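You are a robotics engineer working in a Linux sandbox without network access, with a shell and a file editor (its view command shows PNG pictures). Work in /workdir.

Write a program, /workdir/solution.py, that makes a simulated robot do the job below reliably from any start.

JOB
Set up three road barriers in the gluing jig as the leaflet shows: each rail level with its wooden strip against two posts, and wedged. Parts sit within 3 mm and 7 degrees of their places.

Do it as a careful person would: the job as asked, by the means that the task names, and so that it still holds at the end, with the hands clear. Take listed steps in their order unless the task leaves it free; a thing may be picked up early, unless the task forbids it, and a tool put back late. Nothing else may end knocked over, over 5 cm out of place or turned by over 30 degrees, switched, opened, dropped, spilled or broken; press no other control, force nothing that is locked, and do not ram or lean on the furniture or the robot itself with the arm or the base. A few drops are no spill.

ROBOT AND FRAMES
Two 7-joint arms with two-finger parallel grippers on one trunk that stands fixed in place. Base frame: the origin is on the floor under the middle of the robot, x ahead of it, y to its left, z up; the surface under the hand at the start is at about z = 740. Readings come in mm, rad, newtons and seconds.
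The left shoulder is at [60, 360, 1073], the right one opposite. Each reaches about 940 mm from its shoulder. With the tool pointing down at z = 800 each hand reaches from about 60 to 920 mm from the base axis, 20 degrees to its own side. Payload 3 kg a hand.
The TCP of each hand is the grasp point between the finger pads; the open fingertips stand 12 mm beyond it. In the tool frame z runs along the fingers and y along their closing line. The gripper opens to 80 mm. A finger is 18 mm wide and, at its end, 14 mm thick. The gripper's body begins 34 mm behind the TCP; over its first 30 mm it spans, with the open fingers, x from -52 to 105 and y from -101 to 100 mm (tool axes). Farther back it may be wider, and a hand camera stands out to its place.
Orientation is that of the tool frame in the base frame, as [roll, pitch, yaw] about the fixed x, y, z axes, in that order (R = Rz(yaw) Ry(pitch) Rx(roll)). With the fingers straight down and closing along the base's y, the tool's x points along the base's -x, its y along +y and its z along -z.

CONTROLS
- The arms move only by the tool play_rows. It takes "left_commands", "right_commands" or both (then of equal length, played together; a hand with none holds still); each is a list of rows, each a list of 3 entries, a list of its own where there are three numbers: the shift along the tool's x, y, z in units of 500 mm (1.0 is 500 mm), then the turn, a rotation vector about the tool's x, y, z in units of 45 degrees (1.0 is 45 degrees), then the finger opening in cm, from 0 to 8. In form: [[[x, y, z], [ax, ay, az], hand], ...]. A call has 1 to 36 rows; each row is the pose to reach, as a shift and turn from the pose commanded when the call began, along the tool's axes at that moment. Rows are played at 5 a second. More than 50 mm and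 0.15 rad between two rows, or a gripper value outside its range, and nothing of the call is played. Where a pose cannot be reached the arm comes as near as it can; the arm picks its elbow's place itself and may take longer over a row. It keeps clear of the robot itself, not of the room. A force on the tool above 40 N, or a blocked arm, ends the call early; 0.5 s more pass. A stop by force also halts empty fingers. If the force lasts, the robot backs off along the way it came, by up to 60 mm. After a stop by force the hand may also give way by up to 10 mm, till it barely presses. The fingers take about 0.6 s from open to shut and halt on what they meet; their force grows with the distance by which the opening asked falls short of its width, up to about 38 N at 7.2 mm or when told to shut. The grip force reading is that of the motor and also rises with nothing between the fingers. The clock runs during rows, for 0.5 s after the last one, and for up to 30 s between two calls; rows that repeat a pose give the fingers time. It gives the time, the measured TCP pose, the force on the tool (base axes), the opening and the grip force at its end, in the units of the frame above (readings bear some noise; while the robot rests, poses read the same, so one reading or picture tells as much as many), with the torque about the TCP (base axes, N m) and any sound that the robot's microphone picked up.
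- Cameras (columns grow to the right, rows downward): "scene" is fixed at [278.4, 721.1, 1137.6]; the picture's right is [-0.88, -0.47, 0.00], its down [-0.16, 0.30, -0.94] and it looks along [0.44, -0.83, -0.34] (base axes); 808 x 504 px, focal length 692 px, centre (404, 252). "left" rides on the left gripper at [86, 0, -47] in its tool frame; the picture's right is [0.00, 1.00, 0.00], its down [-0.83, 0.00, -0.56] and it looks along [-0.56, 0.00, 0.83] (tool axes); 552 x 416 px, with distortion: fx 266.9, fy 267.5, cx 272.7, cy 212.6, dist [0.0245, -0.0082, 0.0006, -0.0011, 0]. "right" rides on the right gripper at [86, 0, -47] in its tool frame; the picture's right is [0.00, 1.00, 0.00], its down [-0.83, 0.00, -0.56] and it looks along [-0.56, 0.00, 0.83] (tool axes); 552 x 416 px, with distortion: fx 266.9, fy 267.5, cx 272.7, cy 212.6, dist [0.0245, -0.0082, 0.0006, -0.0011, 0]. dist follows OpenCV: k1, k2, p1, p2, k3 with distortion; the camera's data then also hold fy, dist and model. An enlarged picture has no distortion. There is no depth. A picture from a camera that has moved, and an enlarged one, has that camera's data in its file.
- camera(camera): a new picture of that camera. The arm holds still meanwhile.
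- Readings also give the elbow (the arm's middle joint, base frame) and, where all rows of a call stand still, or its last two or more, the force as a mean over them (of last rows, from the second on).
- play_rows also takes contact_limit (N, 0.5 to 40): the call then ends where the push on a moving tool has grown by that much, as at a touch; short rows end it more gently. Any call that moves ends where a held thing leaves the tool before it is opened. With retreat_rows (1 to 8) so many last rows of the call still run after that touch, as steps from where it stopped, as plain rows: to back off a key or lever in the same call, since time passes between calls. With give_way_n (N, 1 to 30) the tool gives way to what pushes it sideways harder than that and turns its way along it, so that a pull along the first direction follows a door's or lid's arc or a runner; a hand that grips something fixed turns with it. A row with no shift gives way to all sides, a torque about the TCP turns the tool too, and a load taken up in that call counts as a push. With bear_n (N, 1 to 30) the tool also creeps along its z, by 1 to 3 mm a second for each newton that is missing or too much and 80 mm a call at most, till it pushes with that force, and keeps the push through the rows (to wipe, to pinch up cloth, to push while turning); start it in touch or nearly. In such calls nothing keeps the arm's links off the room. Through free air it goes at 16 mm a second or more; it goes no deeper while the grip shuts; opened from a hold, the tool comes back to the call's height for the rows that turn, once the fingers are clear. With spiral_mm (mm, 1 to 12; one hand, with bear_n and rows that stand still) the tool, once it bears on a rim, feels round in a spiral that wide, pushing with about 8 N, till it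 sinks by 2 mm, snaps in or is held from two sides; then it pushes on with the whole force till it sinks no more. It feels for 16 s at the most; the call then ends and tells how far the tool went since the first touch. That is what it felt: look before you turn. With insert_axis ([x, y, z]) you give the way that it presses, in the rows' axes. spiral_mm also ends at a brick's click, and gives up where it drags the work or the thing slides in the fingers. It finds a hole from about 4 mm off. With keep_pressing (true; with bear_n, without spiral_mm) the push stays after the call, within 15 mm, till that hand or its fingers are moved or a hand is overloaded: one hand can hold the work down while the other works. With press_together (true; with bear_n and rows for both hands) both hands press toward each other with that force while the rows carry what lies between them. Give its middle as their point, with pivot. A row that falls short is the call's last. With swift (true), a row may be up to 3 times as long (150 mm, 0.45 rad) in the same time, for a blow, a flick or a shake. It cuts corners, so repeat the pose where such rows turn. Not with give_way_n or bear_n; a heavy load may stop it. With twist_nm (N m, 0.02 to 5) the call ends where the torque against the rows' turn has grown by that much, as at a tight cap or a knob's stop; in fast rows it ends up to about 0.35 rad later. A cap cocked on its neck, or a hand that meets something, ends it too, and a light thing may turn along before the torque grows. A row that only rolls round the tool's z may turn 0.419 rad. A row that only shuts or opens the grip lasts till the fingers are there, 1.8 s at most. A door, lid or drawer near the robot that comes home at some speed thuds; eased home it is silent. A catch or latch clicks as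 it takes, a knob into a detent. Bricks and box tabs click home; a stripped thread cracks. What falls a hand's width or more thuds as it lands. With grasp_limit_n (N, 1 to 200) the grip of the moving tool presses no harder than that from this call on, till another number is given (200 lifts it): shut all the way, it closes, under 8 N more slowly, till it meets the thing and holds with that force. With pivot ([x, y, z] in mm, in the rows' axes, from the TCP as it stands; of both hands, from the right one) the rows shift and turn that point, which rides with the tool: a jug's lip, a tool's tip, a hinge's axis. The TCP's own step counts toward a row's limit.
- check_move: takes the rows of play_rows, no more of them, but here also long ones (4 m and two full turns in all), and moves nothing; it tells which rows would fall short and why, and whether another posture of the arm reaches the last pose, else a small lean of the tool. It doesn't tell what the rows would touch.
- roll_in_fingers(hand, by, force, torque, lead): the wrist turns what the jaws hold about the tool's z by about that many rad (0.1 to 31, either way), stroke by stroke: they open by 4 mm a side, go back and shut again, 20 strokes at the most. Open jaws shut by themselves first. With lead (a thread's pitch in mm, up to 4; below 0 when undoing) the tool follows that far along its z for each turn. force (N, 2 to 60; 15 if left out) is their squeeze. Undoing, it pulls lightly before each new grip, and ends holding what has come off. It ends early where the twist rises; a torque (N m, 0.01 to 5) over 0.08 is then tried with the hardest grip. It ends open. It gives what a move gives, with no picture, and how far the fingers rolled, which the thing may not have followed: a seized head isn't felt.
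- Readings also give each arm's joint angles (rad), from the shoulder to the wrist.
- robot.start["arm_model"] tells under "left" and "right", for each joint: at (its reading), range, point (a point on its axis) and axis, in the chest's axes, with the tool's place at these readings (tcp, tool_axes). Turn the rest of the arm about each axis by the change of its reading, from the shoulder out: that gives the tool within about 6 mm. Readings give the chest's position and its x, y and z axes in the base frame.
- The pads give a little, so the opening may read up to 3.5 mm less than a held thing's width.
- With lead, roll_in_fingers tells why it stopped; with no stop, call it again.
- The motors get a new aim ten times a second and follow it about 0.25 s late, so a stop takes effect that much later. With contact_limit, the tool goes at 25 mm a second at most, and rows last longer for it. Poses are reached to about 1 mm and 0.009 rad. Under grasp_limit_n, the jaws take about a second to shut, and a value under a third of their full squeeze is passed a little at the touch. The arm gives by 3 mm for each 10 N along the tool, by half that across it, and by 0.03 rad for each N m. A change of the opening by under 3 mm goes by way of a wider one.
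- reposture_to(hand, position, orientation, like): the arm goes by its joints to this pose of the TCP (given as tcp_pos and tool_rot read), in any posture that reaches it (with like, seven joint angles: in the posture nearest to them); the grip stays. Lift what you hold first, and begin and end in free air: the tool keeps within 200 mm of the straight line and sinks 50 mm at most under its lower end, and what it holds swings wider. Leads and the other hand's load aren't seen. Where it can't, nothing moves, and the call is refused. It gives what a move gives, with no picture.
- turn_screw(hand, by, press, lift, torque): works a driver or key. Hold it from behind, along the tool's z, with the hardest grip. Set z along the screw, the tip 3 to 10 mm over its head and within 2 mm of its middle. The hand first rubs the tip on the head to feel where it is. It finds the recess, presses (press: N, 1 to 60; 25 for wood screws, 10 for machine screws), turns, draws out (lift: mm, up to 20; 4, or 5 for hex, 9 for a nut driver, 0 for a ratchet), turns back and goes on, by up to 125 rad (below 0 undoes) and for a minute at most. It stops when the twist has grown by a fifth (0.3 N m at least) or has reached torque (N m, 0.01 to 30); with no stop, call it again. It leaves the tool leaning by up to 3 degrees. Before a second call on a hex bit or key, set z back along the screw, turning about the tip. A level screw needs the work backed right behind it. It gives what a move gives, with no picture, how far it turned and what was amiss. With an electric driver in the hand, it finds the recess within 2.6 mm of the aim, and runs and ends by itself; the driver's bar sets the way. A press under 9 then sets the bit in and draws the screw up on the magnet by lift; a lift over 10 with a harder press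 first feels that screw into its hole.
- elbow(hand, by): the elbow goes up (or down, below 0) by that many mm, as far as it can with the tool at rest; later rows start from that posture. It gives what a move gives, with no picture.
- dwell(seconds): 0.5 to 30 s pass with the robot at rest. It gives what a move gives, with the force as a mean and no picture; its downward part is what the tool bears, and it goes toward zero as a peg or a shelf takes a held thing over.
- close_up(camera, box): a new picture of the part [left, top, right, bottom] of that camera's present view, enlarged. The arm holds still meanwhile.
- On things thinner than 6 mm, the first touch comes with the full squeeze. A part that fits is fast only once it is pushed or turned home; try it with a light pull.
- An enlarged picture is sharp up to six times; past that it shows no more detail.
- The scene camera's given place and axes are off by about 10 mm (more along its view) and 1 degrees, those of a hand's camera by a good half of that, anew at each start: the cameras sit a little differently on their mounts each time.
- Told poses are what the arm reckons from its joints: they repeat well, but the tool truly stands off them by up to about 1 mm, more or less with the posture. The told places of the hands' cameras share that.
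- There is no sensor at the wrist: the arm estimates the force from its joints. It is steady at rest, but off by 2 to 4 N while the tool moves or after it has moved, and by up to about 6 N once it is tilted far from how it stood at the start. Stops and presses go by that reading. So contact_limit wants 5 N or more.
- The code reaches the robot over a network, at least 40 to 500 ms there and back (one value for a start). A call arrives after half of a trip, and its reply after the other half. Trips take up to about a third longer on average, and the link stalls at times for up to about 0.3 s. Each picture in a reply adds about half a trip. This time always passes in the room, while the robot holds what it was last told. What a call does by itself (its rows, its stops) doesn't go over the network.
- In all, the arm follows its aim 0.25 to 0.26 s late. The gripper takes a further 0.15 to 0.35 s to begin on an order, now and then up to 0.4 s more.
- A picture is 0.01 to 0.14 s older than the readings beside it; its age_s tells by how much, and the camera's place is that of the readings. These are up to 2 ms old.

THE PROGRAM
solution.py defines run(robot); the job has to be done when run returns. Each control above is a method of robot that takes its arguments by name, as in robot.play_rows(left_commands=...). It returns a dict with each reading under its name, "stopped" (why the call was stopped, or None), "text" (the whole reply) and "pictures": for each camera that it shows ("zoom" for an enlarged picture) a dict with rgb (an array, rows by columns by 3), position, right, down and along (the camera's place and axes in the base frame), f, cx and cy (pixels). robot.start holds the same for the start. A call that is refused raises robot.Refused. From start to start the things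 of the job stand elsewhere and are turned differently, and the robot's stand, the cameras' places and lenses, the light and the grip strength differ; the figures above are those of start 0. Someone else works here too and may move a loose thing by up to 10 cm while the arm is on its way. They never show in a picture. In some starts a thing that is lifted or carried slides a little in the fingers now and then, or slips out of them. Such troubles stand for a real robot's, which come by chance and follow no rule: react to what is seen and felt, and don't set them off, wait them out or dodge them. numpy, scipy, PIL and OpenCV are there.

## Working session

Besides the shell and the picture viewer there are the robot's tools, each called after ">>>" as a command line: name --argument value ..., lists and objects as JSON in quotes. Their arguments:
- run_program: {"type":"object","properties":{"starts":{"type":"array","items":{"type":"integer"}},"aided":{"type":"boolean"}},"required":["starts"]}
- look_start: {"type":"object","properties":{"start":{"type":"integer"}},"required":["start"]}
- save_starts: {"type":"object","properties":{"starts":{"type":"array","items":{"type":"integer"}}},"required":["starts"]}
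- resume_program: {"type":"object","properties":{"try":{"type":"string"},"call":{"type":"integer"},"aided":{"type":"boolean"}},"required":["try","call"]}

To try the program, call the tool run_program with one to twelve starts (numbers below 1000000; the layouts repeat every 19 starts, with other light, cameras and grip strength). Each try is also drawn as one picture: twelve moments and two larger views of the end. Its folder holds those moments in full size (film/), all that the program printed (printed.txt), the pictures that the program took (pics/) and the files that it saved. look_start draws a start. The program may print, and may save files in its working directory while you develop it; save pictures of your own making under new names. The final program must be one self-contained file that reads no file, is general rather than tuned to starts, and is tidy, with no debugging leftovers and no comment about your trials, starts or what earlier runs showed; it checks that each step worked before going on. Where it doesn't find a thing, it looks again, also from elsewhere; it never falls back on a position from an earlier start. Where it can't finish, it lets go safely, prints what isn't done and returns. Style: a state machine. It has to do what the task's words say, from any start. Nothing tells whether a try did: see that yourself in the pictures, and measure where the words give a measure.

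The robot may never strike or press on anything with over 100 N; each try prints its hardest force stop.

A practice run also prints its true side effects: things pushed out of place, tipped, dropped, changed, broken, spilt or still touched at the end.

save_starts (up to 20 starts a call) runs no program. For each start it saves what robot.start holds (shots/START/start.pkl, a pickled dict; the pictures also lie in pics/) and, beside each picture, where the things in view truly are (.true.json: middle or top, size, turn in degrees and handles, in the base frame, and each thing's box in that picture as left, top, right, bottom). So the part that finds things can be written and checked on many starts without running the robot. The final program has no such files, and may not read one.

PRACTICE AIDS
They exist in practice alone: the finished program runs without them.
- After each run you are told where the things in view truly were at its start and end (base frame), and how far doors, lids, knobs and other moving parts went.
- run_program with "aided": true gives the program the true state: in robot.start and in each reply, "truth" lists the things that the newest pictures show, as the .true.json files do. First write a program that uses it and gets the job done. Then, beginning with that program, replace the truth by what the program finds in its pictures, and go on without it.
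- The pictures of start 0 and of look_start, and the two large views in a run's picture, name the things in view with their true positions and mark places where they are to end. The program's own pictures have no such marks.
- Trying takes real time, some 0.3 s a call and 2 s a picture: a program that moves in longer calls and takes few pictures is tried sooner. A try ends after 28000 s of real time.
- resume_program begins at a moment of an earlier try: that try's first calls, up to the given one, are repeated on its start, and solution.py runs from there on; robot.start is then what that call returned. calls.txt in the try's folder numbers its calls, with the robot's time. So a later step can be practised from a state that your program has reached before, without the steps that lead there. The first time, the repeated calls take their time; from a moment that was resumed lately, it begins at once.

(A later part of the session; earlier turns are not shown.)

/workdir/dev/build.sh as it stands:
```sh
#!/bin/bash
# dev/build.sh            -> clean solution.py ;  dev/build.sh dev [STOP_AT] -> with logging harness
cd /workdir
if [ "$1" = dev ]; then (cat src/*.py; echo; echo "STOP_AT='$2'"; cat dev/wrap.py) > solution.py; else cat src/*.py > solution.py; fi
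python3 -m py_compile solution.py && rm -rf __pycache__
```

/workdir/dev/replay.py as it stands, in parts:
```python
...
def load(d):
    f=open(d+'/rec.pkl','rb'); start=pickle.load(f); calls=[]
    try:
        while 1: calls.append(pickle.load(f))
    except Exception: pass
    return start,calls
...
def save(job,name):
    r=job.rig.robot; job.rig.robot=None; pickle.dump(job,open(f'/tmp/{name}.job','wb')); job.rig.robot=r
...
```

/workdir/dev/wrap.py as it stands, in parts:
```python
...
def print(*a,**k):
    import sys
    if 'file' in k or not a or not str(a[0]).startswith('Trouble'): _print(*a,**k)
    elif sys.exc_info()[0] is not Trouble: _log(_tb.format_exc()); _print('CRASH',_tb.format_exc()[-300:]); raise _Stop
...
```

>>> run_program --starts '[106,107,108,109,110,111,112]'

```text
start 106: the program ran to its end; ended at 1108 s after 640 calls; force stops 1, the hardest at 40 N; side effects: none; picture: runs/028_start106/film.png
truly, at the start (base frame, mm): gluing jig middle [790.0, -20.0, 763.0], turned -90.0 degrees; large barrier post middle [674.0, 313.0, 764.0], turned -5.0 degrees; large barrier post middle [633.0, 182.0, 759.0], turned 148.0 degrees; large barrier rail middle [666.0, -167.0, 743.0], turned -1.0 degrees; red wedge middle [729.0, 211.0, 774.0], turned 39.0 degrees; large barrier post middle [750.0, 419.0, 759.0], turned -163.0 degrees; large barrier post middle [792.0, 266.0, 767.0], turned -9.0 degrees; large barrier rail middle [750.0, -305.0, 764.0], turned -90.0 degrees; red wedge middle [754.0, 131.0, 766.0], turned -29.0 degrees; large barrier post middle [860.0, 327.0, 767.0], turned -87.0 degrees; large barrier post middle [860.0, 253.0, 767.0], turned -94.0 degrees; large barrier rail middle [795.0,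 -305.0, 764.0], turned -90.0 degrees; red wedge middle [853.0, 180.0, 774.0], turned -90.0 degrees; post board middle [790.0, 255.0, 755.0], turned -90.0 degrees; green rag middle [777.0, 526.0, 761.0], its own corners [[782.0, 586.0, 742.0], [695.0, 551.0, 742.0], [852.0, 547.0, 764.0], [879.0, 538.0, 741.0]], 24% lying open; rail board middle [790.0, -305.0, 754.0], turned -90.0 degrees
truly, at the end (base frame, mm): gluing jig middle [751.0, -23.0, 763.0], turned -90.0 degrees; large barrier post middle [763.0, -93.0, 776.0], turned 90.0 degrees; large barrier post middle [827.0, -93.0, 776.0], turned -90.0 degrees; large barrier rail middle [684.0, -22.0, 784.0], turned 90.0 degrees; red wedge middle [673.0, -22.0, 783.0], turned -90.0 degrees; large barrier post middle [763.0, 47.0, 776.0], turned 90.0 degrees; large barrier post middle [827.0, 48.0, 776.0], turned -90.0 degrees; large barrier rail middle [748.0, -22.0, 784.0], turned -90.0 degrees; red wedge middle [737.0, -23.0, 783.0], turned -90.0 degrees; large barrier post middle [699.0, 47.0, 776.0], turned -90.0 degrees; large barrier post middle [699.0, -92.0, 776.0], turned -91.0 degrees; large barrier rail middle [812.0, -23.0, 784.0], turned -90.0 degrees; red wedge middle [801.0, -23.0, 783.0], turned -90.0 degrees
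All three barriers are set up and wedged.

start 107: the program ran to its end; ended at 1034 s after 561 calls; force stops 0; side effects: none; picture: runs/028_start107/film.png
truly, at the start (base frame, mm): gluing jig middle [673.0, -114.0, 763.0], turned 75.0 degrees; large barrier post middle [623.0, 306.0, 759.0], turned -99.0 degrees; large barrier post middle [502.0, 80.0, 759.0], turned 7.0 degrees; large barrier rail middle [545.0, -382.0, 748.0], turned -58.0 degrees; red wedge middle [592.0, 55.0, 774.0], turned -22.0 degrees; large barrier post middle [695.0, 328.0, 759.0], turned 173.0 degrees; large barrier post middle [720.0, 149.0, 767.0], turned -13.0 degrees; large barrier rail middle [650.0, -405.0, 764.0], turned -90.0 degrees; red wedge middle [688.0, 80.0, 774.0], turned -90.0 degrees; large barrier post middle [765.0, 287.0, 763.0], turned 34.0 degrees; large barrier post middle [803.0, 142.0, 765.0], turned -102.0 degrees; large barrier rail middle [724.0, -498.0, 751.0], turned -98.0 degrees; red wedge middle [808.0, 73.0, 766.0], turned 77.0 degrees; post board middle [690.0, 155.0, 755.0], turned -90.0 degrees; green rag middle [677.0, 426.0, 761.0], its own corners [[681.0, 487.0, 742.0], [595.0, 451.0, 742.0], [751.0, 447.0, 764.0], [779.0, 439.0, 741.0]], 24% lying open; rail board middle [690.0, -405.0, 754.0], turned -90.0 degrees
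truly, at the end (base frame, mm): gluing jig middle [673.0, -114.0, 763.0], turned 75.0 degrees; large barrier post middle [618.0, -26.0, 776.0], turned 75.0 degrees; large barrier post middle [741.0, -60.0, 776.0], turned 75.0 degrees; large barrier rail middle [614.0, -97.0, 784.0], turned 75.0 degrees; red wedge middle [625.0, -101.0, 783.0], turned 75.0 degrees; large barrier post middle [680.0, -43.0, 776.0], turned 75.0 degrees; large barrier post middle [705.0, -195.0, 776.0], turned -105.0 degrees; large barrier rail middle [738.0, -131.0, 784.0], turned 75.0 degrees; red wedge middle [748.0, -134.0, 783.0], turned 75.0 degrees; large barrier post middle [643.0, -178.0, 776.0], turned -105.0 degrees; large barrier post middle [581.0, -161.0, 776.0], turned -105.0 degrees; large barrier rail middle [676.0, -115.0, 784.0], turned -105.0 degrees; red wedge middle [687.0, -118.0, 783.0], turned 75.0 degrees; rail board middle [690.0, -405.0, 754.0], turned -90.0 degrees; green rag middle [677.0, 426.0, 761.0], its own corners [[681.0, 487.0, 742.0], [595.0, 451.0, 742.0], [751.0, 447.0, 764.0], [779.0, 439.0, 741.0]], 24% lying open; finished sample barrier middle [768.0, -405.0, 767.0], turned -90.0 degrees
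All three barriers are set up and wedged.

start 108: the program ran to its end; ended at 1477 s after 749 calls; force stops 0; side effects: none; picture: runs/028_start108/film.png
truly, at the start (base frame, mm): gluing jig middle [640.0, 30.0, 763.0], turned -90.0 degrees; large barrier post middle [528.0, 385.0, 765.0], turned -100.0 degrees; large barrier post middle [517.0, 287.0, 763.0], turned 117.0 degrees; large barrier rail middle [521.0, -241.0, 743.0], turned -87.0 degrees; red wedge middle [501.0, 224.0, 745.0], turned -117.0 degrees; large barrier post middle [665.0, 401.0, 767.0], turned -45.0 degrees; large barrier post middle [640.0, 303.0, 767.0], turned -88.0 degrees; large barrier rail middle [603.0, -259.0, 764.0], turned -90.0 degrees; red wedge middle [617.0, 181.0, 766.0], turned 1.0 degrees; large barrier post middle [897.0, 329.0, 759.0], turned 23.0 degrees; large barrier post middle [710.0, 303.0, 767.0], turned -94.0 degrees; large barrier rail middle [648.0, -259.0, 764.0], turned -90.0 degrees; red wedge middle [693.0, 179.0, 766.0], turned -156.0 degrees; post board middle [640.0, 305.0, 755.0], turned -90.0 degrees; finished sample barrier middle [721.0, -260.0, 767.0], turned -90.0 degrees; rail board middle [643.0, -259.0, 754.0], turned -90.0 degrees
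truly, at the end (base frame, mm): gluing jig middle [640.0, 30.0, 763.0], turned -90.0 degrees; large barrier post middle [588.0, -40.0, 776.0], turned 90.0 degrees; large barrier post middle [716.0, 100.0, 776.0], turned 90.0 degrees; large barrier rail middle [573.0, 30.0, 784.0], turned -90.0 degrees; red wedge middle [563.0, 30.0, 783.0], turned -90.0 degrees; large barrier post middle [716.0, -40.0, 776.0], turned -90.0 degrees; large barrier post middle [652.0, -40.0, 776.0], turned -90.0 degrees; large barrier rail middle [701.0, 31.0, 784.0], turned -90.0 degrees; red wedge middle [690.0, 31.0, 783.0], turned -90.0 degrees; large barrier post middle [588.0, 101.0, 776.0], turned -90.0 degrees; large barrier post middle [652.0, 100.0, 776.0], turned -90.0 degrees; large barrier rail middle [637.0, 31.0, 784.0], turned -90.0 degrees; red wedge middle [626.0, 30.0, 783.0], turned -90.0 degrees; rail board middle [643.0, -259.0, 754.0], turned -90.0 degrees; green rag middle [627.0, 576.0, 761.0], its own corners [[631.0, 637.0, 742.0], [545.0, 601.0, 742.0], [701.0, 597.0, 764.0], [729.0, 589.0, 741.0]], 24% lying open; finished sample barrier middle [721.0, -260.0, 767.0], turned -90.0 degrees
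Trouble in fetch: no clear way for the arm
All three barriers are set up and wedged.

start 109: the program ran to its end; ended at 992 s after 553 calls; force stops 0; side effects: none; picture: runs/028_start109/film.png
truly, at the start (base frame, mm): gluing jig middle [640.0, -120.0, 763.0], turned -90.0 degrees; large barrier post middle [519.0, 220.0, 763.0], turned 82.0 degrees; large barrier post middle [440.0, 121.0, 759.0], turned -155.0 degrees; large barrier rail middle [487.0, -422.0, 749.0], turned 138.0 degrees; red wedge middle [558.0, 51.0, 774.0], turned -130.0 degrees; large barrier post middle [612.0, 198.0, 767.0], turned 170.0 degrees; large barrier post middle [630.0, 131.0, 767.0], turned 3.0 degrees; large barrier rail middle [597.0, -432.0, 764.0], turned -93.0 degrees; red wedge middle [638.0, 80.0, 774.0], turned -90.0 degrees; large barrier post middle [630.0, 333.0, 759.0], turned -142.0 degrees; large barrier post middle [707.0, 164.0, 767.0], turned -6.0 degrees; large barrier rail middle [642.0, -435.0, 764.0], turned -93.0 degrees; red wedge middle [733.0, 61.0, 774.0], turned -26.0 degrees; post board middle [640.0, 155.0, 755.0], turned -90.0 degrees; green rag middle [627.0, 426.0, 761.0], its own corners [[631.0, 487.0, 742.0], [545.0, 451.0, 742.0], [701.0, 447.0, 764.0], [729.0, 439.0, 741.0]], 24% lying open; rail board middle [637.0, -435.0, 754.0], turned -93.0 degrees
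truly, at the end (base frame, mm): gluing jig middle [640.0, -120.0, 763.0], turned -90.0 degrees; large barrier post middle [652.0, -190.0, 776.0], turned 90.0 degrees; large barrier post middle [716.0, -190.0, 776.0], turned -90.0 degrees; large barrier rail middle [573.0, -120.0, 784.0], turned -90.0 degrees; red wedge middle [626.0, -120.0, 783.0], turned -90.0 degrees; large barrier post middle [716.0, -50.0, 776.0], turned 90.0 degrees; large barrier post middle [588.0, -50.0, 776.0], turned -90.0 degrees; large barrier rail middle [637.0, -120.0, 784.0], turned -90.0 degrees; red wedge middle [690.0, -119.0, 783.0], turned -90.0 degrees; large barrier post middle [588.0, -190.0, 776.0], turned 90.0 degrees; large barrier post middle [652.0, -50.0, 776.0], turned -90.0 degrees; large barrier rail middle [701.0, -119.0, 784.0], turned -90.0 degrees; red wedge middle [562.0, -120.0, 783.0], turned -90.0 degrees; rail board middle [638.0, -434.0, 754.0], turned -93.0 degrees; green rag middle [627.0, 426.0, 761.0], its own corners [[631.0, 487.0, 742.0], [545.0, 451.0, 742.0], [701.0, 447.0, 764.0], [729.0, 439.0, 741.0]], 24% lying open; finished sample barrier middle [715.0, -439.0, 767.0], turned -93.0 degrees
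All three barriers are set up and wedged.

start 110: the program ran to its end; ended at 2497 s after 1439 calls; force stops 0; side effects: none; picture: runs/028_start110/film.png
truly, at the start (base frame, mm): gluing jig middle [690.0, -20.0, 763.0], turned -90.0 degrees; large barrier post middle [633.0, 357.0, 767.0], turned -119.0 degrees; large barrier post middle [575.0, 228.0, 765.0], turned -35.0 degrees; large barrier rail middle [561.0, -307.0, 745.0], turned -81.0 degrees; red wedge middle [602.0, 151.0, 774.0], turned -168.0 degrees; large barrier post middle [805.0, 399.0, 759.0], turned -98.0 degrees; large barrier post middle [676.0, 266.0, 767.0], turned -6.0 degrees; large barrier rail middle [650.0, -305.0, 764.0], turned -90.0 degrees; red wedge middle [731.0, 130.0, 766.0], turned -9.0 degrees; large barrier post middle [760.0, 327.0, 767.0], turned -87.0 degrees; large barrier post middle [838.0, 239.0, 759.0], turned 51.0 degrees; large barrier rail middle [695.0, -305.0, 764.0], turned -90.0 degrees; red wedge middle [789.0, 119.0, 756.0], turned 180.0 degrees; post board middle [690.0, 255.0, 755.0], turned -90.0 degrees; green rag middle [677.0, 526.0, 761.0], its own corners [[682.0, 586.0, 742.0], [595.0, 551.0, 742.0], [752.0, 547.0, 764.0], [779.0, 538.0, 741.0]], 24% lying open; rail board middle [690.0, -305.0, 754.0], turned -90.0 degrees
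truly, at the end (base frame, mm): gluing jig middle [690.0, -20.0, 763.0], turned -90.0 degrees; large barrier post middle [703.0, -90.0, 776.0], turned 90.0 degrees; large barrier post middle [767.0, -90.0, 776.0], turned -90.0 degrees; large barrier rail middle [687.0, -20.0, 784.0], turned 90.0 degrees; red wedge middle [602.0, 151.0, 774.0], turned -168.0 degrees; large barrier post middle [638.0, -90.0, 776.0], turned 90.0 degrees; large barrier post middle [767.0, 50.0, 776.0], turned -90.0 degrees; large barrier rail middle [751.0, -20.0, 784.0], turned -90.0 degrees; red wedge middle [731.0, 130.0, 766.0], turned -9.0 degrees; large barrier post middle [703.0, 50.0, 776.0], turned -90.0 degrees; large barrier post middle [639.0, 50.0, 776.0], turned 90.0 degrees; large barrier rail middle [798.0, 2.0, 778.0], turned 135.0 degrees; red wedge middle [500.0, 20.0, 747.0], turned -120.0 degrees; rail board middle [689.0, -305.0, 754.0], turned -90.0 degrees; green rag middle [677.0, 526.0, 761.0], its own corners [[682.0, 586.0, 742.0], [595.0, 551.0, 742.0], [752.0, 547.0, 764.0], [779.0, 538.0, 741.0]], 24% lying open
Trouble in set_in: the left arm was stopped: stopped in row 10 (left hand): the held thing left the tool; the commanded pose is now the measured one
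Trouble in set_in: the right arm was stopped: stopped in row 12 (right hand): the held thing left the tool; the commanded pose is now the measured one
Trouble in choose: no rail can be brought to its place
Trouble in choose: no rail can be brought to its place
Trouble in choose: no rail can be brought to its place
Trouble in choose: no rail can be brought to its place
Not done: 1 of 3 rails are not in place.
Not done: 3 of 3 wedges are not in place.

start 111: the program ran to its end; ended at 1139 s after 636 calls; force stops 0; side effects: none; picture: runs/028_start111/film.png
truly, at the start (base frame, mm): gluing jig middle [690.0, -20.0, 763.0], turned -90.0 degrees; large barrier post middle [520.0, 213.0, 759.0], turned -5.0 degrees; large barrier post middle [596.0, 243.0, 767.0], turned 48.0 degrees; large barrier rail middle [528.0, -322.0, 748.0], turned -28.0 degrees; red wedge middle [593.0, 147.0, 774.0], turned 73.0 degrees; large barrier post middle [651.0, 384.0, 763.0], turned 59.0 degrees; large barrier post middle [678.0, 257.0, 767.0], turned 105.0 degrees; large barrier rail middle [654.0, -290.0, 764.0], turned -92.0 degrees; red wedge middle [732.0, 147.0, 774.0], turned 144.0 degrees; large barrier post middle [752.0, 411.0, 759.0], turned -114.0 degrees; large barrier post middle [819.0, 262.0, 763.0], turned -135.0 degrees; large barrier rail middle [699.0, -292.0, 764.0], turned -92.0 degrees; red wedge middle [813.0, 195.0, 766.0], turned -12.0 degrees; rail board middle [694.0, -292.0, 754.0], turned -92.0 degrees; finished sample barrier middle [772.0, -295.0, 767.0], turned -92.0 degrees; post board middle [690.0, 255.0, 755.0], turned -90.0 degrees
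truly, at the end (base frame, mm): gluing jig middle [690.0, -20.0, 763.0], turned -90.0 degrees; large barrier post middle [767.0, -90.0, 776.0], turned 90.0 degrees; large barrier post middle [767.0, 50.0, 776.0], turned -90.0 degrees; large barrier rail middle [624.0, -19.0, 784.0], turned 90.0 degrees; red wedge middle [613.0, -20.0, 783.0], turned -90.0 degrees; large barrier post middle [639.0, -90.0, 776.0], turned -90.0 degrees; large barrier post middle [703.0, 50.0, 776.0], turned 90.0 degrees; large barrier rail middle [752.0, -20.0, 784.0], turned -90.0 degrees; red wedge middle [677.0, -19.0, 783.0], turned -90.0 degrees; large barrier post middle [702.0, -90.0, 776.0], turned 90.0 degrees; large barrier post middle [639.0, 50.0, 776.0], turned 90.0 degrees; large barrier rail middle [688.0, -20.0, 784.0], turned -90.0 degrees; red wedge middle [741.0, -20.0, 783.0], turned -90.0 degrees; rail board middle [694.0, -292.0, 754.0], turned -92.0 degrees; green rag middle [677.0, 526.0, 761.0], its own corners [[681.0, 587.0, 742.0], [595.0, 551.0, 742.0], [751.0, 547.0, 764.0], [779.0, 539.0, 741.0]], 24% lying open
Trouble in hand_over: the right arm was stopped: stopped in row 5 (right hand): the held thing left the tool; the commanded pose is now the measured one
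All three barriers are set up and wedged.

start 112: the program ran to its end; ended at 1149 s after 638 calls; force stops 1, the hardest at 40 N; side effects: none; picture: runs/028_start112/film.png
truly, at the start (base frame, mm): gluing jig middle [790.0, -170.0, 763.0], turned -90.0 degrees; large barrier post middle [601.0, 101.0, 759.0], turned -175.0 degrees; large barrier post middle [670.0, 63.0, 763.0], turned 98.0 degrees; large barrier rail middle [667.0, -407.0, 750.0], turned 19.0 degrees; red wedge middle [598.0, 4.0, 766.0], turned 154.0 degrees; large barrier post middle [719.0, 159.0, 767.0], turned 36.0 degrees; large barrier post middle [790.0, 103.0, 767.0], turned -88.0 degrees; large barrier rail middle [727.0, -320.0, 743.0], turned -180.0 degrees; red wedge middle [788.0, 30.0, 774.0], turned -90.0 degrees; large barrier post middle [771.0, 277.0, 759.0], turned 143.0 degrees; large barrier post middle [860.0, 103.0, 767.0], turned -94.0 degrees; large barrier rail middle [795.0, -455.0, 764.0], turned -90.0 degrees; red wedge middle [853.0, 30.0, 774.0], turned -90.0 degrees; green rag middle [777.0, 376.0, 761.0], its own corners [[781.0, 437.0, 742.0], [695.0, 401.0, 742.0], [851.0, 397.0, 764.0], [879.0, 389.0, 741.0]], 24% lying open; post board middle [790.0, 105.0, 755.0], turned -90.0 degrees; rail board middle [790.0, -455.0, 754.0], turned -90.0 degrees
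truly, at the end (base frame, mm): gluing jig middle [754.0, -171.0, 763.0], turned -90.0 degrees; large barrier post middle [830.0, -241.0, 776.0], turned -90.0 degrees; large barrier post middle [766.0, -241.0, 776.0], turned 90.0 degrees; large barrier rail middle [751.0, -172.0, 784.0], turned -90.0 degrees; red wedge middle [740.0, -171.0, 783.0], turned -90.0 degrees; large barrier post middle [830.0, -101.0, 776.0], turned 90.0 degrees; large barrier post middle [766.0, -102.0, 776.0], turned -90.0 degrees; large barrier rail middle [687.0, -172.0, 784.0], turned -90.0 degrees; red wedge middle [804.0, -171.0, 783.0], turned -90.0 degrees; large barrier post middle [702.0, -242.0, 776.0], turned -90.0 degrees; large barrier post middle [702.0, -101.0, 776.0], turned -90.0 degrees; large barrier rail middle [815.0, -171.0, 784.0], turned -90.0 degrees; red wedge middle [677.0, -171.0, 783.0], turned -90.0 degrees
All three barriers are set up and wedged.
```

```bash
cd /workdir; awk 'NR%8==1' /tmp/mem.log | head -30; head -5 runs/028_start106/calls.txt; grep -v -E '^[0-9]+ [0-9.]+ s [a-z_]+$' runs/028_start106/calls.txt | head -40;  echo; grep -v -E '^[0-9]+ [0-9.]+ s [a-z_]+$' runs/028_start112/calls.txt | head -40
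```

```text
01:10:59 398 3586 
01:14:59 1712 2271 256 252 250 250 220 218 214 
01:19:00 2241 1743 363 357 301 301 301 299 290 
01:23:00 2587 1396 382 373 372 371 369 336 332 
01:27:01 2533 1450 383 373 373 371 342 324 311 
01:31:01 2560 1424 385 373 373 371 342 324 318 
01:35:02 1377 2607 385 371 358 
01:39:02 994 2989 371 337 
01:43:02 690 3293 351 
01:47:03 657 3327 327 
01:51:03 636 3348 327 
01:55:03 639 3345 327 
01:59:03 656 3328 336 
02:03:04 624 3360 327 
02:07:04 380 3604 
1 2.6 s play_rows
2 2.8 s camera
3 3.3 s close_up
4 3.5 s close_up
5 3.9 s camera
```

View /workdir/runs/028_start110/film.png

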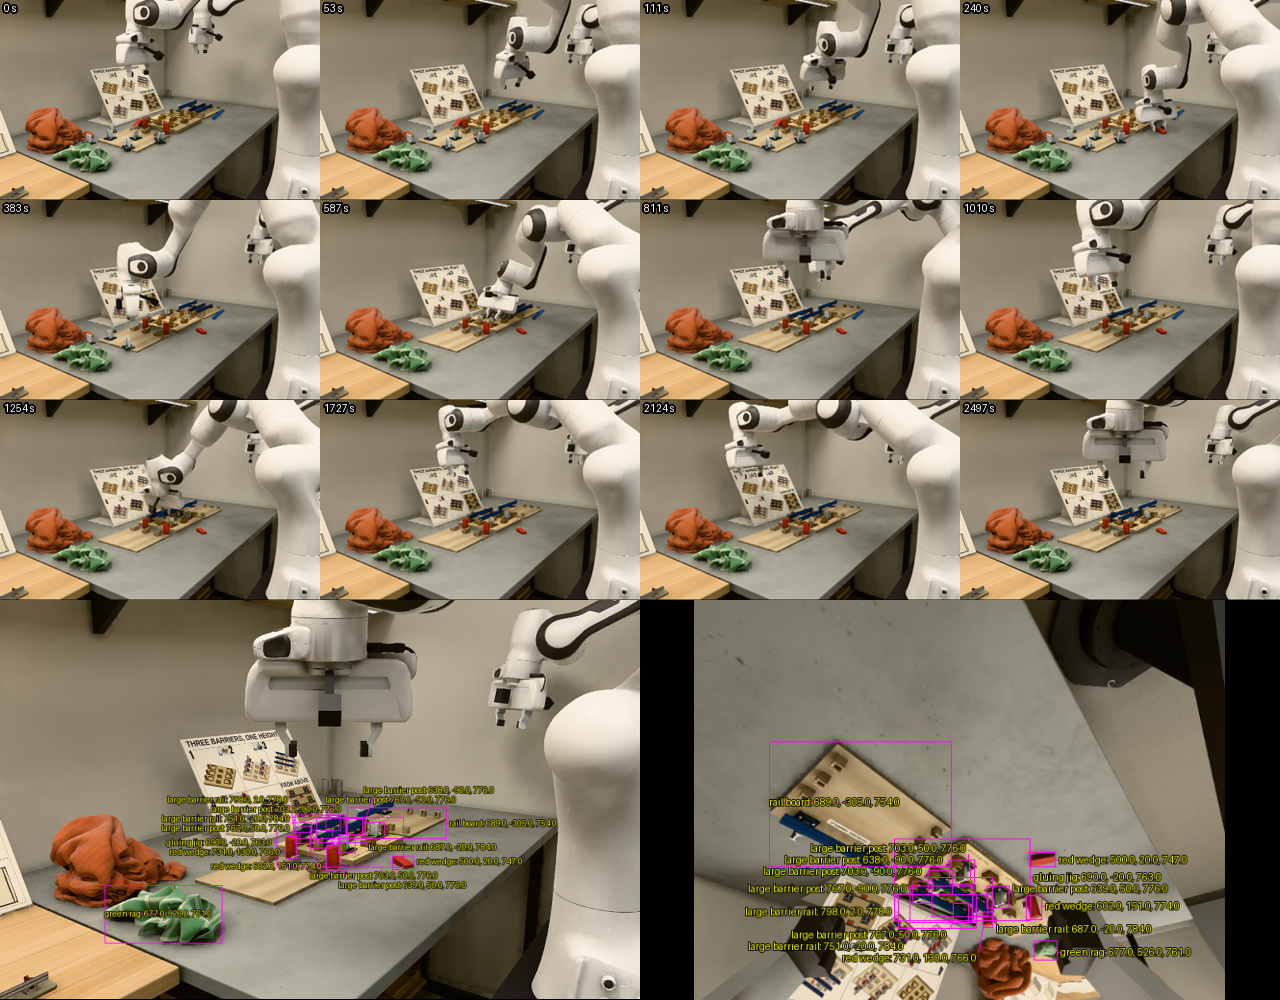

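```bash
cd /workdir; ls runs/028_start110/pics | grep png | sort -n | wc -l; cat runs/028_start110/pics/$(ls runs/028_start110/pics | grep json | sort -n | tail -1); cat > dev/near.py <<'E'
# near.py run x y z from n : montage of the pictures that show a point best
import sys,glob,json,numpy as np
from PIL import Image,ImageDraw
r=sys.argv[1]; P=np.array(list(map(float,sys.argv[2:5]))); lo,hi=map(int,sys.argv[5].split('-')); n=int(sys.argv[6])
out=[]
for j in glob.glob(r+'/pics/*.json'):
    k=int(j.split('/')[-1].split('_')[0])
    if not lo<=k<=hi: continue
    d=json.load(open(j)); d=d.get('camera',d) if isinstance(d.get('camera',None),dict) else d
    v=P-np.array(d['position']); z=v@d['along']
    if z<20: continue
    u=d['cx']+d['f']*(v@d['right'])/z; w=d['cy']+d['f']*(v@d['down'])/z
    W,H=Image.open(j[:-4]+'png').size
    if .15*W<u<.85*W and .15*H<w<.85*H and d['f']/z>1.2: out.append((k,j[:-4]+'png'))
out.sort(); print([k for k,_ in out]); out=[out[i] for i in np.unique(np.linspace(0,len(out)-1,n).astype(int))]
W,H=520,392
m=Image.new('RGB',(W*3,H*((len(out)+2)//3)))
for i,(k,p) in enumerate(out):
    im=Image.open(p).convert('RGB').resize((W,H),Image.LANCZOS); ImageDraw.Draw(im).text((4,4),str(k),fill='yellow'); m.paste(im,(i%3*W,i//3*H))
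m.save('/tmp/m.png')
E
rm -f /tmp/m.png; python3 dev/near.py runs/028_start110 798 2 778 700-1000 6
```

```text
661
{"position": [652.8, -36.7, 985.7], "right": [-0.3434, 0.9392, -0.0016], "down": [0.7692, 0.2823, 0.5733], "along": [0.5388, 0.1957, -0.8194], "f": 562.7, "cx": 251.0, "cy": 221.3, "age_s": 0.04}[701, 708, 709, 724, 726, 777, 778, 782, 785, 791, 795, 805, 811, 817, 823, 856, 858, 870, 885, 897, 899, 909, 910, 913, 915, 935, 967, 968, 983, 985, 987, 997]
```

View /tmp/m.png

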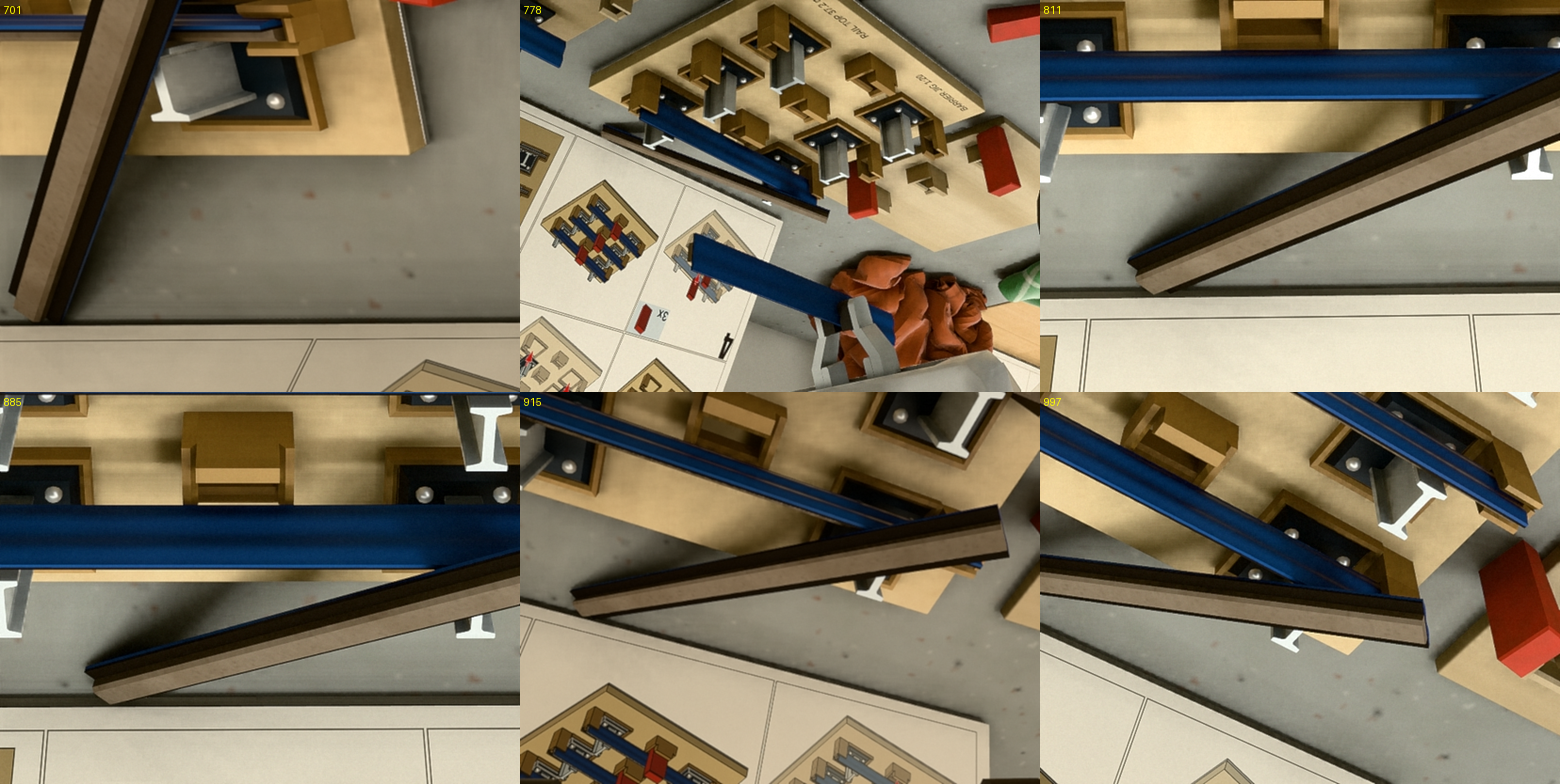

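```bash
cd /workdir; for r in 026_start49 026_start74 026_start39; do echo $r; grep -A14 DRAW_JIG runs/$r/log.txt | grep -v match_jig | cut -c1-150 | head -9; done; cat dev/wrap.py; cat dev/replay.py
```

```text
026_start49
169  454 DRAW_JIG
177  466    feel right False short [ 0.4 -0.4 -0.1] F [-0.4 -0.2  0.9] w 48.1
179  469    shut right -> 33.8 F [-0.8 -0.2  0.7] grip 43.5
180  471    feel right False short [ 3.5 -2.4  0.1] F [ 6.6 -2.2  0.8] w 34.0
182  473    feel right False short [ 0.9 -0.3 -0.3] F [-0.1 -0.7 -0.1] w 41.9
184  474 INSPECT
189  479    untwist left q [ 0.1 -0.  -0.   2.1  0.   1.  -0.4] off 0.4 0.2
199  499 CHOOSE
026_start74
153  408 DRAW_JIG
160  419    feel right False short [-0.5  0.7 -0.1] F [ 0.4 -0.6  0.4] w 47.9
162  421    shut right -> 33.8 F [ 0.7 -0.5  0.6] grip 38.9
163  423    feel right False short [ 2.2 -1.5 -0.1] F [10.2  0.5 -0.2] w 33.8
165  425    feel right False short [-0.4  0.3 -0.3] F [ 0.4  0.1 -0.3] w 41.8
167  426 INSPECT
171  430    untwist left q [ 0.4 -0.  -0.2  2.1 -0.   1.  -0.4] off 0.5 0.4
178  462 CHOOSE
026_start39
176  485 DRAW_JIG
181  491    feel right False short [ 0.1 -0.1 -0.1] F [1.2 0.1 1.9] w 48.1
183  494    shut right -> 34.0 F [1.6 0.  0.8] grip 19.7
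184  495    feel right False short [ 3.9 -2.   0.5] F [10.6  0.7  1.2] w 34.0
186  497    feel right False short [-0.1 -0.2  0.2] F [-0.2  1.6 -0.9] w 42.1
188  499 INSPECT
192  503    untwist left q [ 0.2 -0.  -0.1  2.1 -0.   1.  -0.4] off 0.8 0.1
200  524 CHOOSE


# ======== development harness
import pickle as _pk, time as _tm, traceback as _tb, zlib as _zl
np.set_printoptions(suppress=True, precision=2, linewidth=220)
_KINDS={'large barrier post':'post','large barrier rail':'rail','red wedge':'wedge','finished sample barrier':'sample','gluing jig':'jig','post board':'post board','rail board':'rail board','barrier leaflet':'leaflet'}
class _Stop(BaseException): pass
class _G: f=None; n=0; t0=0; truth=[]; job=None; t=0
def _log(*a): print('%3d %4.0f'%(_G.n,_tm.time()-_G.t0),*a,file=_G.f,flush=True)
def _desc(t):
    if t is None: return 'None'
    s='%s %s tilt %.1f yaw %.1f'%(t.kind,t.middle.round(1),tilt(t.frame),heading(t.frame[:,1])-90)
    c=[(np.linalg.norm(np.array(u['centre'])-t.middle),i) for i,u in enumerate(_G.truth) if _KINDS.get(u['name'])==t.kind]
    if c:
        u=_G.truth[min(c)[1]]; s+=' | true d %.1f tilt %s yaw %s'%(min(c)[0],u['tilt'],u['yaw']+90)
    return s
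class _Rec:
    def __init__(s,r):
        s.r=r; s.start=r.start; s.Refused=r.Refused; s.f=open('rec.pkl','wb'); _pk.dump(dict(r.start),s.f); _G.truth=r.start.get('truth',[])
    def __getattr__(s,name):
        def call(**k):
            out=getattr(s.r,name)(**k); _G.n+=1; _G.truth=out.get('truth',_G.truth)
            o=dict(out); o['pictures']={c:dict(p,rgb=cv2.imencode('.png',p['rgb'])[1]) for c,p in out.get('pictures',{}).items()}
            _pk.dump((name,k,o),s.f); s.f.flush()
            if out.get('stopped') and 'as was asked' not in out['stopped']: _log('STOP',out['stopped'][:110])
            if name=='elbow': _log('ELBOW',k['hand'],out[k['hand']+'_elbow'],np.round(out[k['hand']+'_joint angles'],1),np.round(out[k['hand']+'_tcp_pos']))
            for l in out.get('text','').split('\n'):
                if name!='elbow' and ('sound' in l or 'short' in l or 'reach' in l): _log('SAID',l[:160])
            return out
        return call
def _hook(cls,name,fmt,before=False):
    f=getattr(cls,name)
    def g(self,*a,**k):
        if before: _log(fmt(self,*a))
        r=f(self,*a,**k)
        if not before:
            m=fmt(self,r,*a)
            if m: _log('  ',m)
        return r
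    g.__name__=name; setattr(cls,name,g)
def _state(n):
    def fmt(self):
        if n==STOP_AT: raise _Stop
        p=self.plan
        return n.upper()+(' %s %s cost %.0f grip %s w%.0f open %.0f lean %.0f place %s goal %s%s'%(p.hand,_desc(p.part),p.cost,p.grip.frame[:3,3].round(0),p.grip.width,p.opening,180-tilt(p.part.frame@p.grip.frame),p.place,p.goal[:3,3].round(0),' HANDOVER' if p.taker else ' SLIDE' if getattr(p,'sliding',0) else '') if n=='fetch' else '')
    return fmt
for _n in 'calibrate find_fixtures survey search choose clear_before_jig draw_jig fetch slide_clear hand_over set_down set_in verify inspect recover take_stock put_away unload finish'.split(): hasattr(Job,_n) and _hook(Job,_n,_state(_n),True)
_bf=best_fit
def best_fit(guesses,views,*a,**k):
    r=_bf(guesses,views,*a,**k)
    import sys
    who=sys._getframe(1).f_code.co_name
    if who not in('refit','tried','find_in') and not(who=='look_over_jig' and r[1]<.1) and not(who=='sight_jig' and r[1]>.6): _log('    ',who,'%.2f'%r[1],_desc(r[0]),'moved %.1f %.1f'%miss(r[0].kind,r[0].frame,guesses[0].frame))
    return r
_hook(Bench,'recognise',lambda s,r,kind,v,p,*a:'recognise %s at %s: %.2f %s'%(kind,p.mean(0).round(),r[1],_desc(r[0])))
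_hook(Bench,'find_in',lambda s,r,seat,*a:r[1]>.1 and (r[1]<.68 or not sits_at(r[0],seat.frame)) and 'find_in %.2f %s'%(r[1],_desc(r[0])))
_hook(Job,'measure_load',lambda s,r,v:'load %d %.2f %s'%(len(v),judge(r,v,s.bench.things())[0],_desc(r)))
_hook(Job,'recheck',lambda s,r,h,p:'recheck %s %.2f %s'%(r,judge(p,p.views[-1:],s.bench.things(p))[0],_desc(p)))
_hook(Rig,'feel',lambda s,r,h,g,l:'feel %s %s short %s F %s w %.1f'%(h,r and s.readings['stopped'][:60],(s.reading(h)-g[-1])[:3,3].round(1),s.force(h),s.width(h)))
_hook(Rig,'shut',lambda s,r,h:'shut %s -> %.1f F %s grip %s'%(h,s.width(h),s.force(h),s.readings[h+'_grasp_force']))
_hook(Rig,'untwist',lambda s,r,h:'untwist %s q %s off %.1f %.1f'%(h,np.round(s.readings[h+'_joint angles'],1),*apart(s.aims[h],UNTWIST_AT[h])))
_hook(Job,'settle_doubts',lambda s:'   doubts '+'; '.join(_desc(p) for p in s.bench.parts if p.doubtful),True)
_ti=Trouble.__init__
def _tinit(s,m): _log('TROUBLE',m); _ti(s,m)
Trouble.__init__=_tinit
_print=print
def print(*a,**k):
    import sys
    if 'file' in k or not a or not str(a[0]).startswith('Trouble'): _print(*a,**k)
    elif sys.exc_info()[0] is not Trouble: _log(_tb.format_exc()); _print('CRASH',_tb.format_exc()[-300:]); raise _Stop
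def run(robot):
    _G.f=open('log.txt','w'); _G.t0=_tm.time(); job=_G.job=Job(_Rec(robot))
    try: job.run()
    except _Stop: pass
    except Exception: _log(_tb.format_exc()); print('CRASH',_tb.format_exc()[-300:])
    for t in job.bench.things(): _log('END',_desc(t),job.bench.place_of(t))
    for h,m in job.rig.mounts.items(): _log('mount',h,m[:3,3],np.degrees(rotvec(m[:3,:3])))
    print('real s',round(_tm.time()-_G.t0),'troubles',job.troubles,'wall',round(job.bench.wall))
# ---- cases for offline benchmarks
_CASES=[None]
def _pt(t): return (t.kind,t.frame.copy())
def _pv(v): return dict(hand=v.hand,cast=v.cast,blockers=[_pt(t) for t in v.blockers],rgb=cv2.imencode('.png',v.rgb)[1],f=v.f,centre=v.centre,size=v.size,told=v.told,frame=v.frame.copy(),tool=v.tool.copy())
def _case(what,job,**k):
    if _CASES[0] is None: _CASES[0]=open('cases.pkl','wb')
    if _CASES[0]: _pk.dump(dict(k,what=what,n=_G.n,truth=_G.truth,table=job.bench.table,things=[_pt(t) for t in job.bench.things()]),_CASES[0]); _CASES[0].flush()
def _tap(name,fn):
    f=getattr(Job,name)
    def g(self,*a,**k):
        fn(self,*a); return f(self,*a,**k)
    g.__name__=name; setattr(Job,name,g)
_tap('measure_load',lambda s,views:_case('load',s,views=[_pv(v) for v in views],load=_pt(s.load)))
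_z=Rig.zoom
def _zoom(self,hand,points,*a):
    import sys
    v=_z(self,hand,points,*a); fr=sys._getframe(1); who=fr.f_code.co_name; L=fr.f_locals
    if who=='recheck': _case(who,_G.job,views=[_pv(v)],index=_G.job.bench.things().index(L['part']),old=[_pv(u) for u in L['part'].views[-2:]])
    if who=='make_out': _case(who,_G.job,views=[_pv(v)],patch=points,kinds=L['kinds'])
    if who=='look_over_jig': _case(who,_G.job,views=[_pv(v)])
    return v
Rig.zoom=_zoom
def _clock(s):
    if _tm.time()-_G.t0>3000: _print('DEV TIME LIMIT'); raise _Stop
_tap('choose',_clock); _tap('recover',_clock)
"""replay a recorded run: exec this, then job=replay('runs/xxx', upto=N); hooks log to /tmp/replay.txt"""
exec(open('/workdir/dev/lib.py').read())
STOP_AT=''
exec(compile(open('/workdir/dev/wrap.py').read(),'/workdir/dev/wrap.py','exec'))
def load(d):
    f=open(d+'/rec.pkl','rb'); start=pickle.load(f); calls=[]
    try:
        while 1: calls.append(pickle.load(f))
    except Exception: pass
    return start,calls
def decode(o): return dict(o,pictures={c:dict(p,rgb=cv2.imdecode(p['rgb'],-1)) for c,p in o['pictures'].items()})
class Replay:
    class Refused(Exception): pass
    def __init__(s,d,upto): s.start,s.calls=load(d); s.upto=min(upto,len(s.calls)); _G.n=0; _G.truth=s.start.get('truth',[])
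    def __getattr__(s,name):
        def call(**k):
            if _G.n>=s.upto: raise _Stop
            n,k0,o=s.calls[_G.n]
            if n!=name: print('diverged at',_G.n,n,name); raise _Stop
            _G.n+=1; _G.truth=o.get('truth',_G.truth)
            return decode(o)
        return call
def replay(d,upto=99999,out='/tmp/replay.txt'):
    _G.f=open(out,'w'); _G.t0=time.time(); job=_G.job=Job(Replay(d,upto))
    try: job.run()
    except _Stop: pass
    return job
import copy
def save(job,name):
    r=job.rig.robot; job.rig.robot=None; pickle.dump(job,open(f'/tmp/{name}.job','wb')); job.rig.robot=r
def restore(name): return pickle.load(open(f'/tmp/{name}.job','rb'))
def crop(v,im,P,half=70):
    c=v.project(np.array(P,float)).round().astype(int); h2=half*3//4
    c=np.clip(c,(half,h2),v.size-(half,h2)); return cv2.resize(im[c[1]-h2:c[1]+h2,c[0]-half:c[0]+half],(552,416),interpolation=cv2.INTER_CUBIC)
def plan_map(job,things=(),size=1.0):
    """top view: cloth heights and things"""
    b=job.bench; W,H=1400,900; im=np.full((H,W,3),255,np.uint8)
    def uv(p): return np.stack([700-p[...,1],1150-p[...,0]],-1).round().astype(int)
    c=b.cloth[np.argsort(b.cloth[:,2])]
    for p in c:
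        col=cv2.applyColorMap(np.uint8([[(p[2]-b.table)/170*255]]),cv2.COLORMAP_JET)[0,0][::-1].tolist(); u=uv(p)
        cv2.rectangle(im,tuple(u-4),tuple(u+3),col,-1)
    for t in b.things()+list(things):
        u=uv(carry(t.frame,t.shape.points if len(t.shape.points)>150 else t.shape.skin)); u=u[(u>=0).all(1)&(u<(W,H)).all(1)]; im[u[:,1],u[:,0]]=0
    return im
FITS=[]
_bf2=best_fit
def best_fit(guesses,views,reaches,hold=FREE,others=()):
    r=_bf(guesses,views,reaches,hold,others); who=sys._getframe(1).f_code.co_name
    if who!='refit':
        FITS.append((_G.n,who,guesses[0].at(guesses[0].frame),list(views),[o.at(o.frame) for o in others],r[0].at(r[0].frame),r[1])); _log('    ',who,'%.2f'%r[1],_desc(r[0]))
    return r
def keep_fits(name,ns):
    F=[f for f in FITS if f[0] in ns]
    for f in F:
        for v in f[3]: v._layers={}
    pickle.dump(F,open(f'/tmp/{name}.fits','wb'))
def get_fits(name):
    F=pickle.load(open(f'/tmp/{name}.fits','rb'))
    for f in F:
        for t in [f[2],f[5]]+f[4]: t.shape=SHAPES[t.kind]
        for v in f[3]: v._colours=None
    return F
def quiet():
    global best_fit
    best_fit=_bf; _G.f=open('/tmp/quiet.txt','w')
_CASES[0]=False
_SH=dict(SHAPES,finger=FINGER,gripper=GRIPPER)
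def ut(p): return Thing(p[0],p[1].copy(),_SH[p[0]])
def uv(d):
    v=View.__new__(View); v.__dict__.update(d); v.rgb=cv2.imdecode(d['rgb'],-1); v.blockers=[ut(p) for p in d['blockers']]; v.frame=v.frame.copy()
    v.tone=cv2.GaussianBlur(16*np.sqrt(v.rgb+np.float32(8)),(0,0),0.8); v._colours,v._layers=None,{}
    return v
def cases(what,pat='*'):
    for p in sorted(glob.glob(f'/workdir/runs/{pat}/cases.pkl')):
        f=open(p,'rb')
        while 1:
            try: c=pickle.load(f)
            except Exception: break
            if c['what']==what: c['run']=p.split('/')[-2].replace('start',''); yield c
def bench_of(c):
    b=Bench(); b.table=c['table']
    for t in map(ut,c['things']):
        if t.kind in NEEDED: b.parts.append(t)
        else: b.fixtures[t.kind]=t
    _G.truth=c['truth']; return b
def true_of(c,t):
    L=[u for u in c['truth'] if _KINDS.get(u['name'])==t.kind]
    return min(L,key=lambda u:np.linalg.norm(u['centre']-t.middle)) if L else dict(centre=[0,0,0],tilt=0,yaw=0)
```

```bash
cd /workdir; grep -c elbow runs/028_start106/calls.txt runs/028_start112/calls.txt; awk '$2>820 && $2<1420 {printf "%s:%d%s ", $1, $2, substr($4,1,2)}' runs/028_start110/calls.txt | cut -c1-4200; dev/build.sh dev recover; rm -f /tmp/m.png; python3 dev/near.py runs/028_start110 770 20 778 540-780 9
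```

```text
runs/028_start106/calls.txt:14
runs/028_start112/calls.txt:6
482:823pl 483:824pl 484:825cl 485:833pl 486:833cl 487:835pl 488:839pl 489:842pl 490:843pl 491:845pl 492:847pl 493:850pl 494:852pl 495:854pl 496:856pl 497:858pl 498:860pl 499:865pl 500:865cl 501:870pl 502:871pl 503:873pl 504:874pl 505:875pl 506:875cl 507:878cl 508:888pl 509:888ca 510:888cl 511:889cl 512:889cl 513:889cl 514:891cl 515:896pl 516:896ca 517:896cl 518:896cl 519:897cl 520:899cl 521:904pl 522:904ca 523:904cl 524:905cl 525:905cl 526:909pl 527:911pl 528:912pl 529:913ca 530:913cl 531:913cl 532:917pl 533:918pl 534:918ca 535:919cl 536:919cl 537:919cl 538:922pl 539:923pl 540:925pl 541:929pl 542:929ca 543:929cl 544:929cl 545:930cl 546:931cl 547:933cl 548:936pl 549:936ca 550:937cl 551:937cl 552:937cl 553:937cl 554:939cl 555:956pl 556:958pl 557:959pl 558:961pl 559:962pl 560:962ca 561:963cl 562:965cl 563:967cl 564:971pl 565:972pl 566:973pl 567:974ca 568:974cl 569:974cl 570:977cl 571:980pl 572:982pl 573:984pl 574:984ca 575:984cl 576:984cl 577:985cl 578:985cl 579:986cl 580:990pl 581:992pl 582:993pl 583:996pl 584:997re 585:1000pl 586:1000ca 587:1000cl 588:1001cl 589:1001cl 590:1003cl 591:1004cl 592:1009pl 593:1009ca 594:1009cl 595:1010cl 596:1011cl 597:1016pl 598:1016ca 599:1017cl 600:1017cl 601:1017cl 602:1017cl 603:1019cl 604:1021cl 605:1043pl 606:1044pl 607:1045pl 608:1047pl 609:1048pl 610:1049pl 611:1051pl 612:1051ca 613:1051cl 614:1053cl 615:1057pl 616:1059pl 617:1059ca 618:1059cl 619:1059cl 620:1060cl 621:1060cl 622:1063cl 623:1066pl 624:1068pl 625:1070pl 626:1070ca 627:1070cl 628:1070cl 629:1073cl 630:1076pl 631:1077pl 632:1079pl 633:1079ca 634:1079cl 635:1080cl 636:1080cl 637:1080cl 638:1084pl 639:1086pl 640:1089pl 641:1090re 642:1093pl 643:1093ca 644:1093cl 645:1093cl 646:1095cl 647:1097cl 648:1101pl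 649:1101ca 650:1101cl 651:1102cl 652:1102cl 653:1102cl 654:1104cl 655:1106cl 656:1112pl 657:1112ca 658:1113cl 659:1118pl 660:1118ca 661:1118cl 662:1118cl 663:1118cl 664:1119cl 665:1121cl 666:1123cl 667:1145pl 668:1145cl 669:1148pl 670:1148cl 671:1160pl 672:1161pl 673:1163pl 674:1164pl 675:1165pl 676:1166cl 677:1168pl 678:1171pl 679:1172pl 680:1175pl 681:1176pl 682:1178pl 683:1178cl 684:1187pl 685:1187cl 686:1189pl 687:1194pl 688:1197pl 689:1199pl 690:1201pl 691:1202pl 692:1205pl 693:1208pl 694:1210pl 695:1210cl 696:1214pl 697:1216pl 698:1216cl 699:1216cl 700:1220pl 701:1222pl 702:1225pl 703:1227pl 704:1228pl 705:1229pl 706:1231pl 707:1233pl 708:1234pl 709:1234pl 710:1235pl 711:1236pl 712:1237pl 713:1238pl 714:1239pl 715:1242re 716:1243pl 717:1244pl 718:1245pl 719:1248pl 720:1248cl 721:1248cl 722:1253pl 723:1254cl 724:1254cl 725:1256pl 726:1256cl 727:1256cl 728:1258pl 729:1260pl 730:1262pl 731:1264pl 732:1264cl 733:1264cl 734:1270pl 735:1272re 736:1275pl 737:1275cl 738:1280pl 739:1281pl 740:1282pl 741:1283pl 742:1284pl 743:1286re 744:1287pl 745:1289pl 746:1289cl 747:1291cl 748:1302pl 749:1302ca 750:1303cl 751:1303cl 752:1303cl 753:1303cl 754:1306cl 755:1310pl 756:1310ca 757:1310cl 758:1310cl 759:1311cl 760:1313cl 761:1318pl 762:1319ca 763:1319cl 764:1319cl 765:1319cl 766:1324pl 767:1326pl 768:1327ca 769:1327cl 770:1328cl 771:1333pl 772:1334pl 773:1334ca 774:1335cl 775:1335cl 776:1337pl 777:1338pl 778:1339pl 779:1342pl 780:1343re 781:1345pl 782:1345ca 783:1345cl 784:1346cl 785:1346cl 786:1347cl 787:1349cl 788:1350cl 789:1355pl 790:1355ca 791:1355cl 792:1355cl 793:1356cl 794:1356cl 795:1357cl 796:1377pl 797:1377cl 798:1380pl 799:1380cl 800:1388pl 801:1389pl 802:1390pl 803:1391pl 804:1392pl 805:1394pl 806:1395re 807:1396pl 808:1398pl 809:1398ca 810:1399cl 811:1400cl 812:1405pl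 813:1407pl 814:1407ca 815:1407cl 816:1409cl 817:1413pl 818:1414pl 819:1416re 820:1417pl 821:1419pl 822:1419ca 
[551, 558, 564, 577, 631, 632, 642, 644, 656, 657, 675, 700, 701, 708, 709, 724, 726, 777, 778]
```

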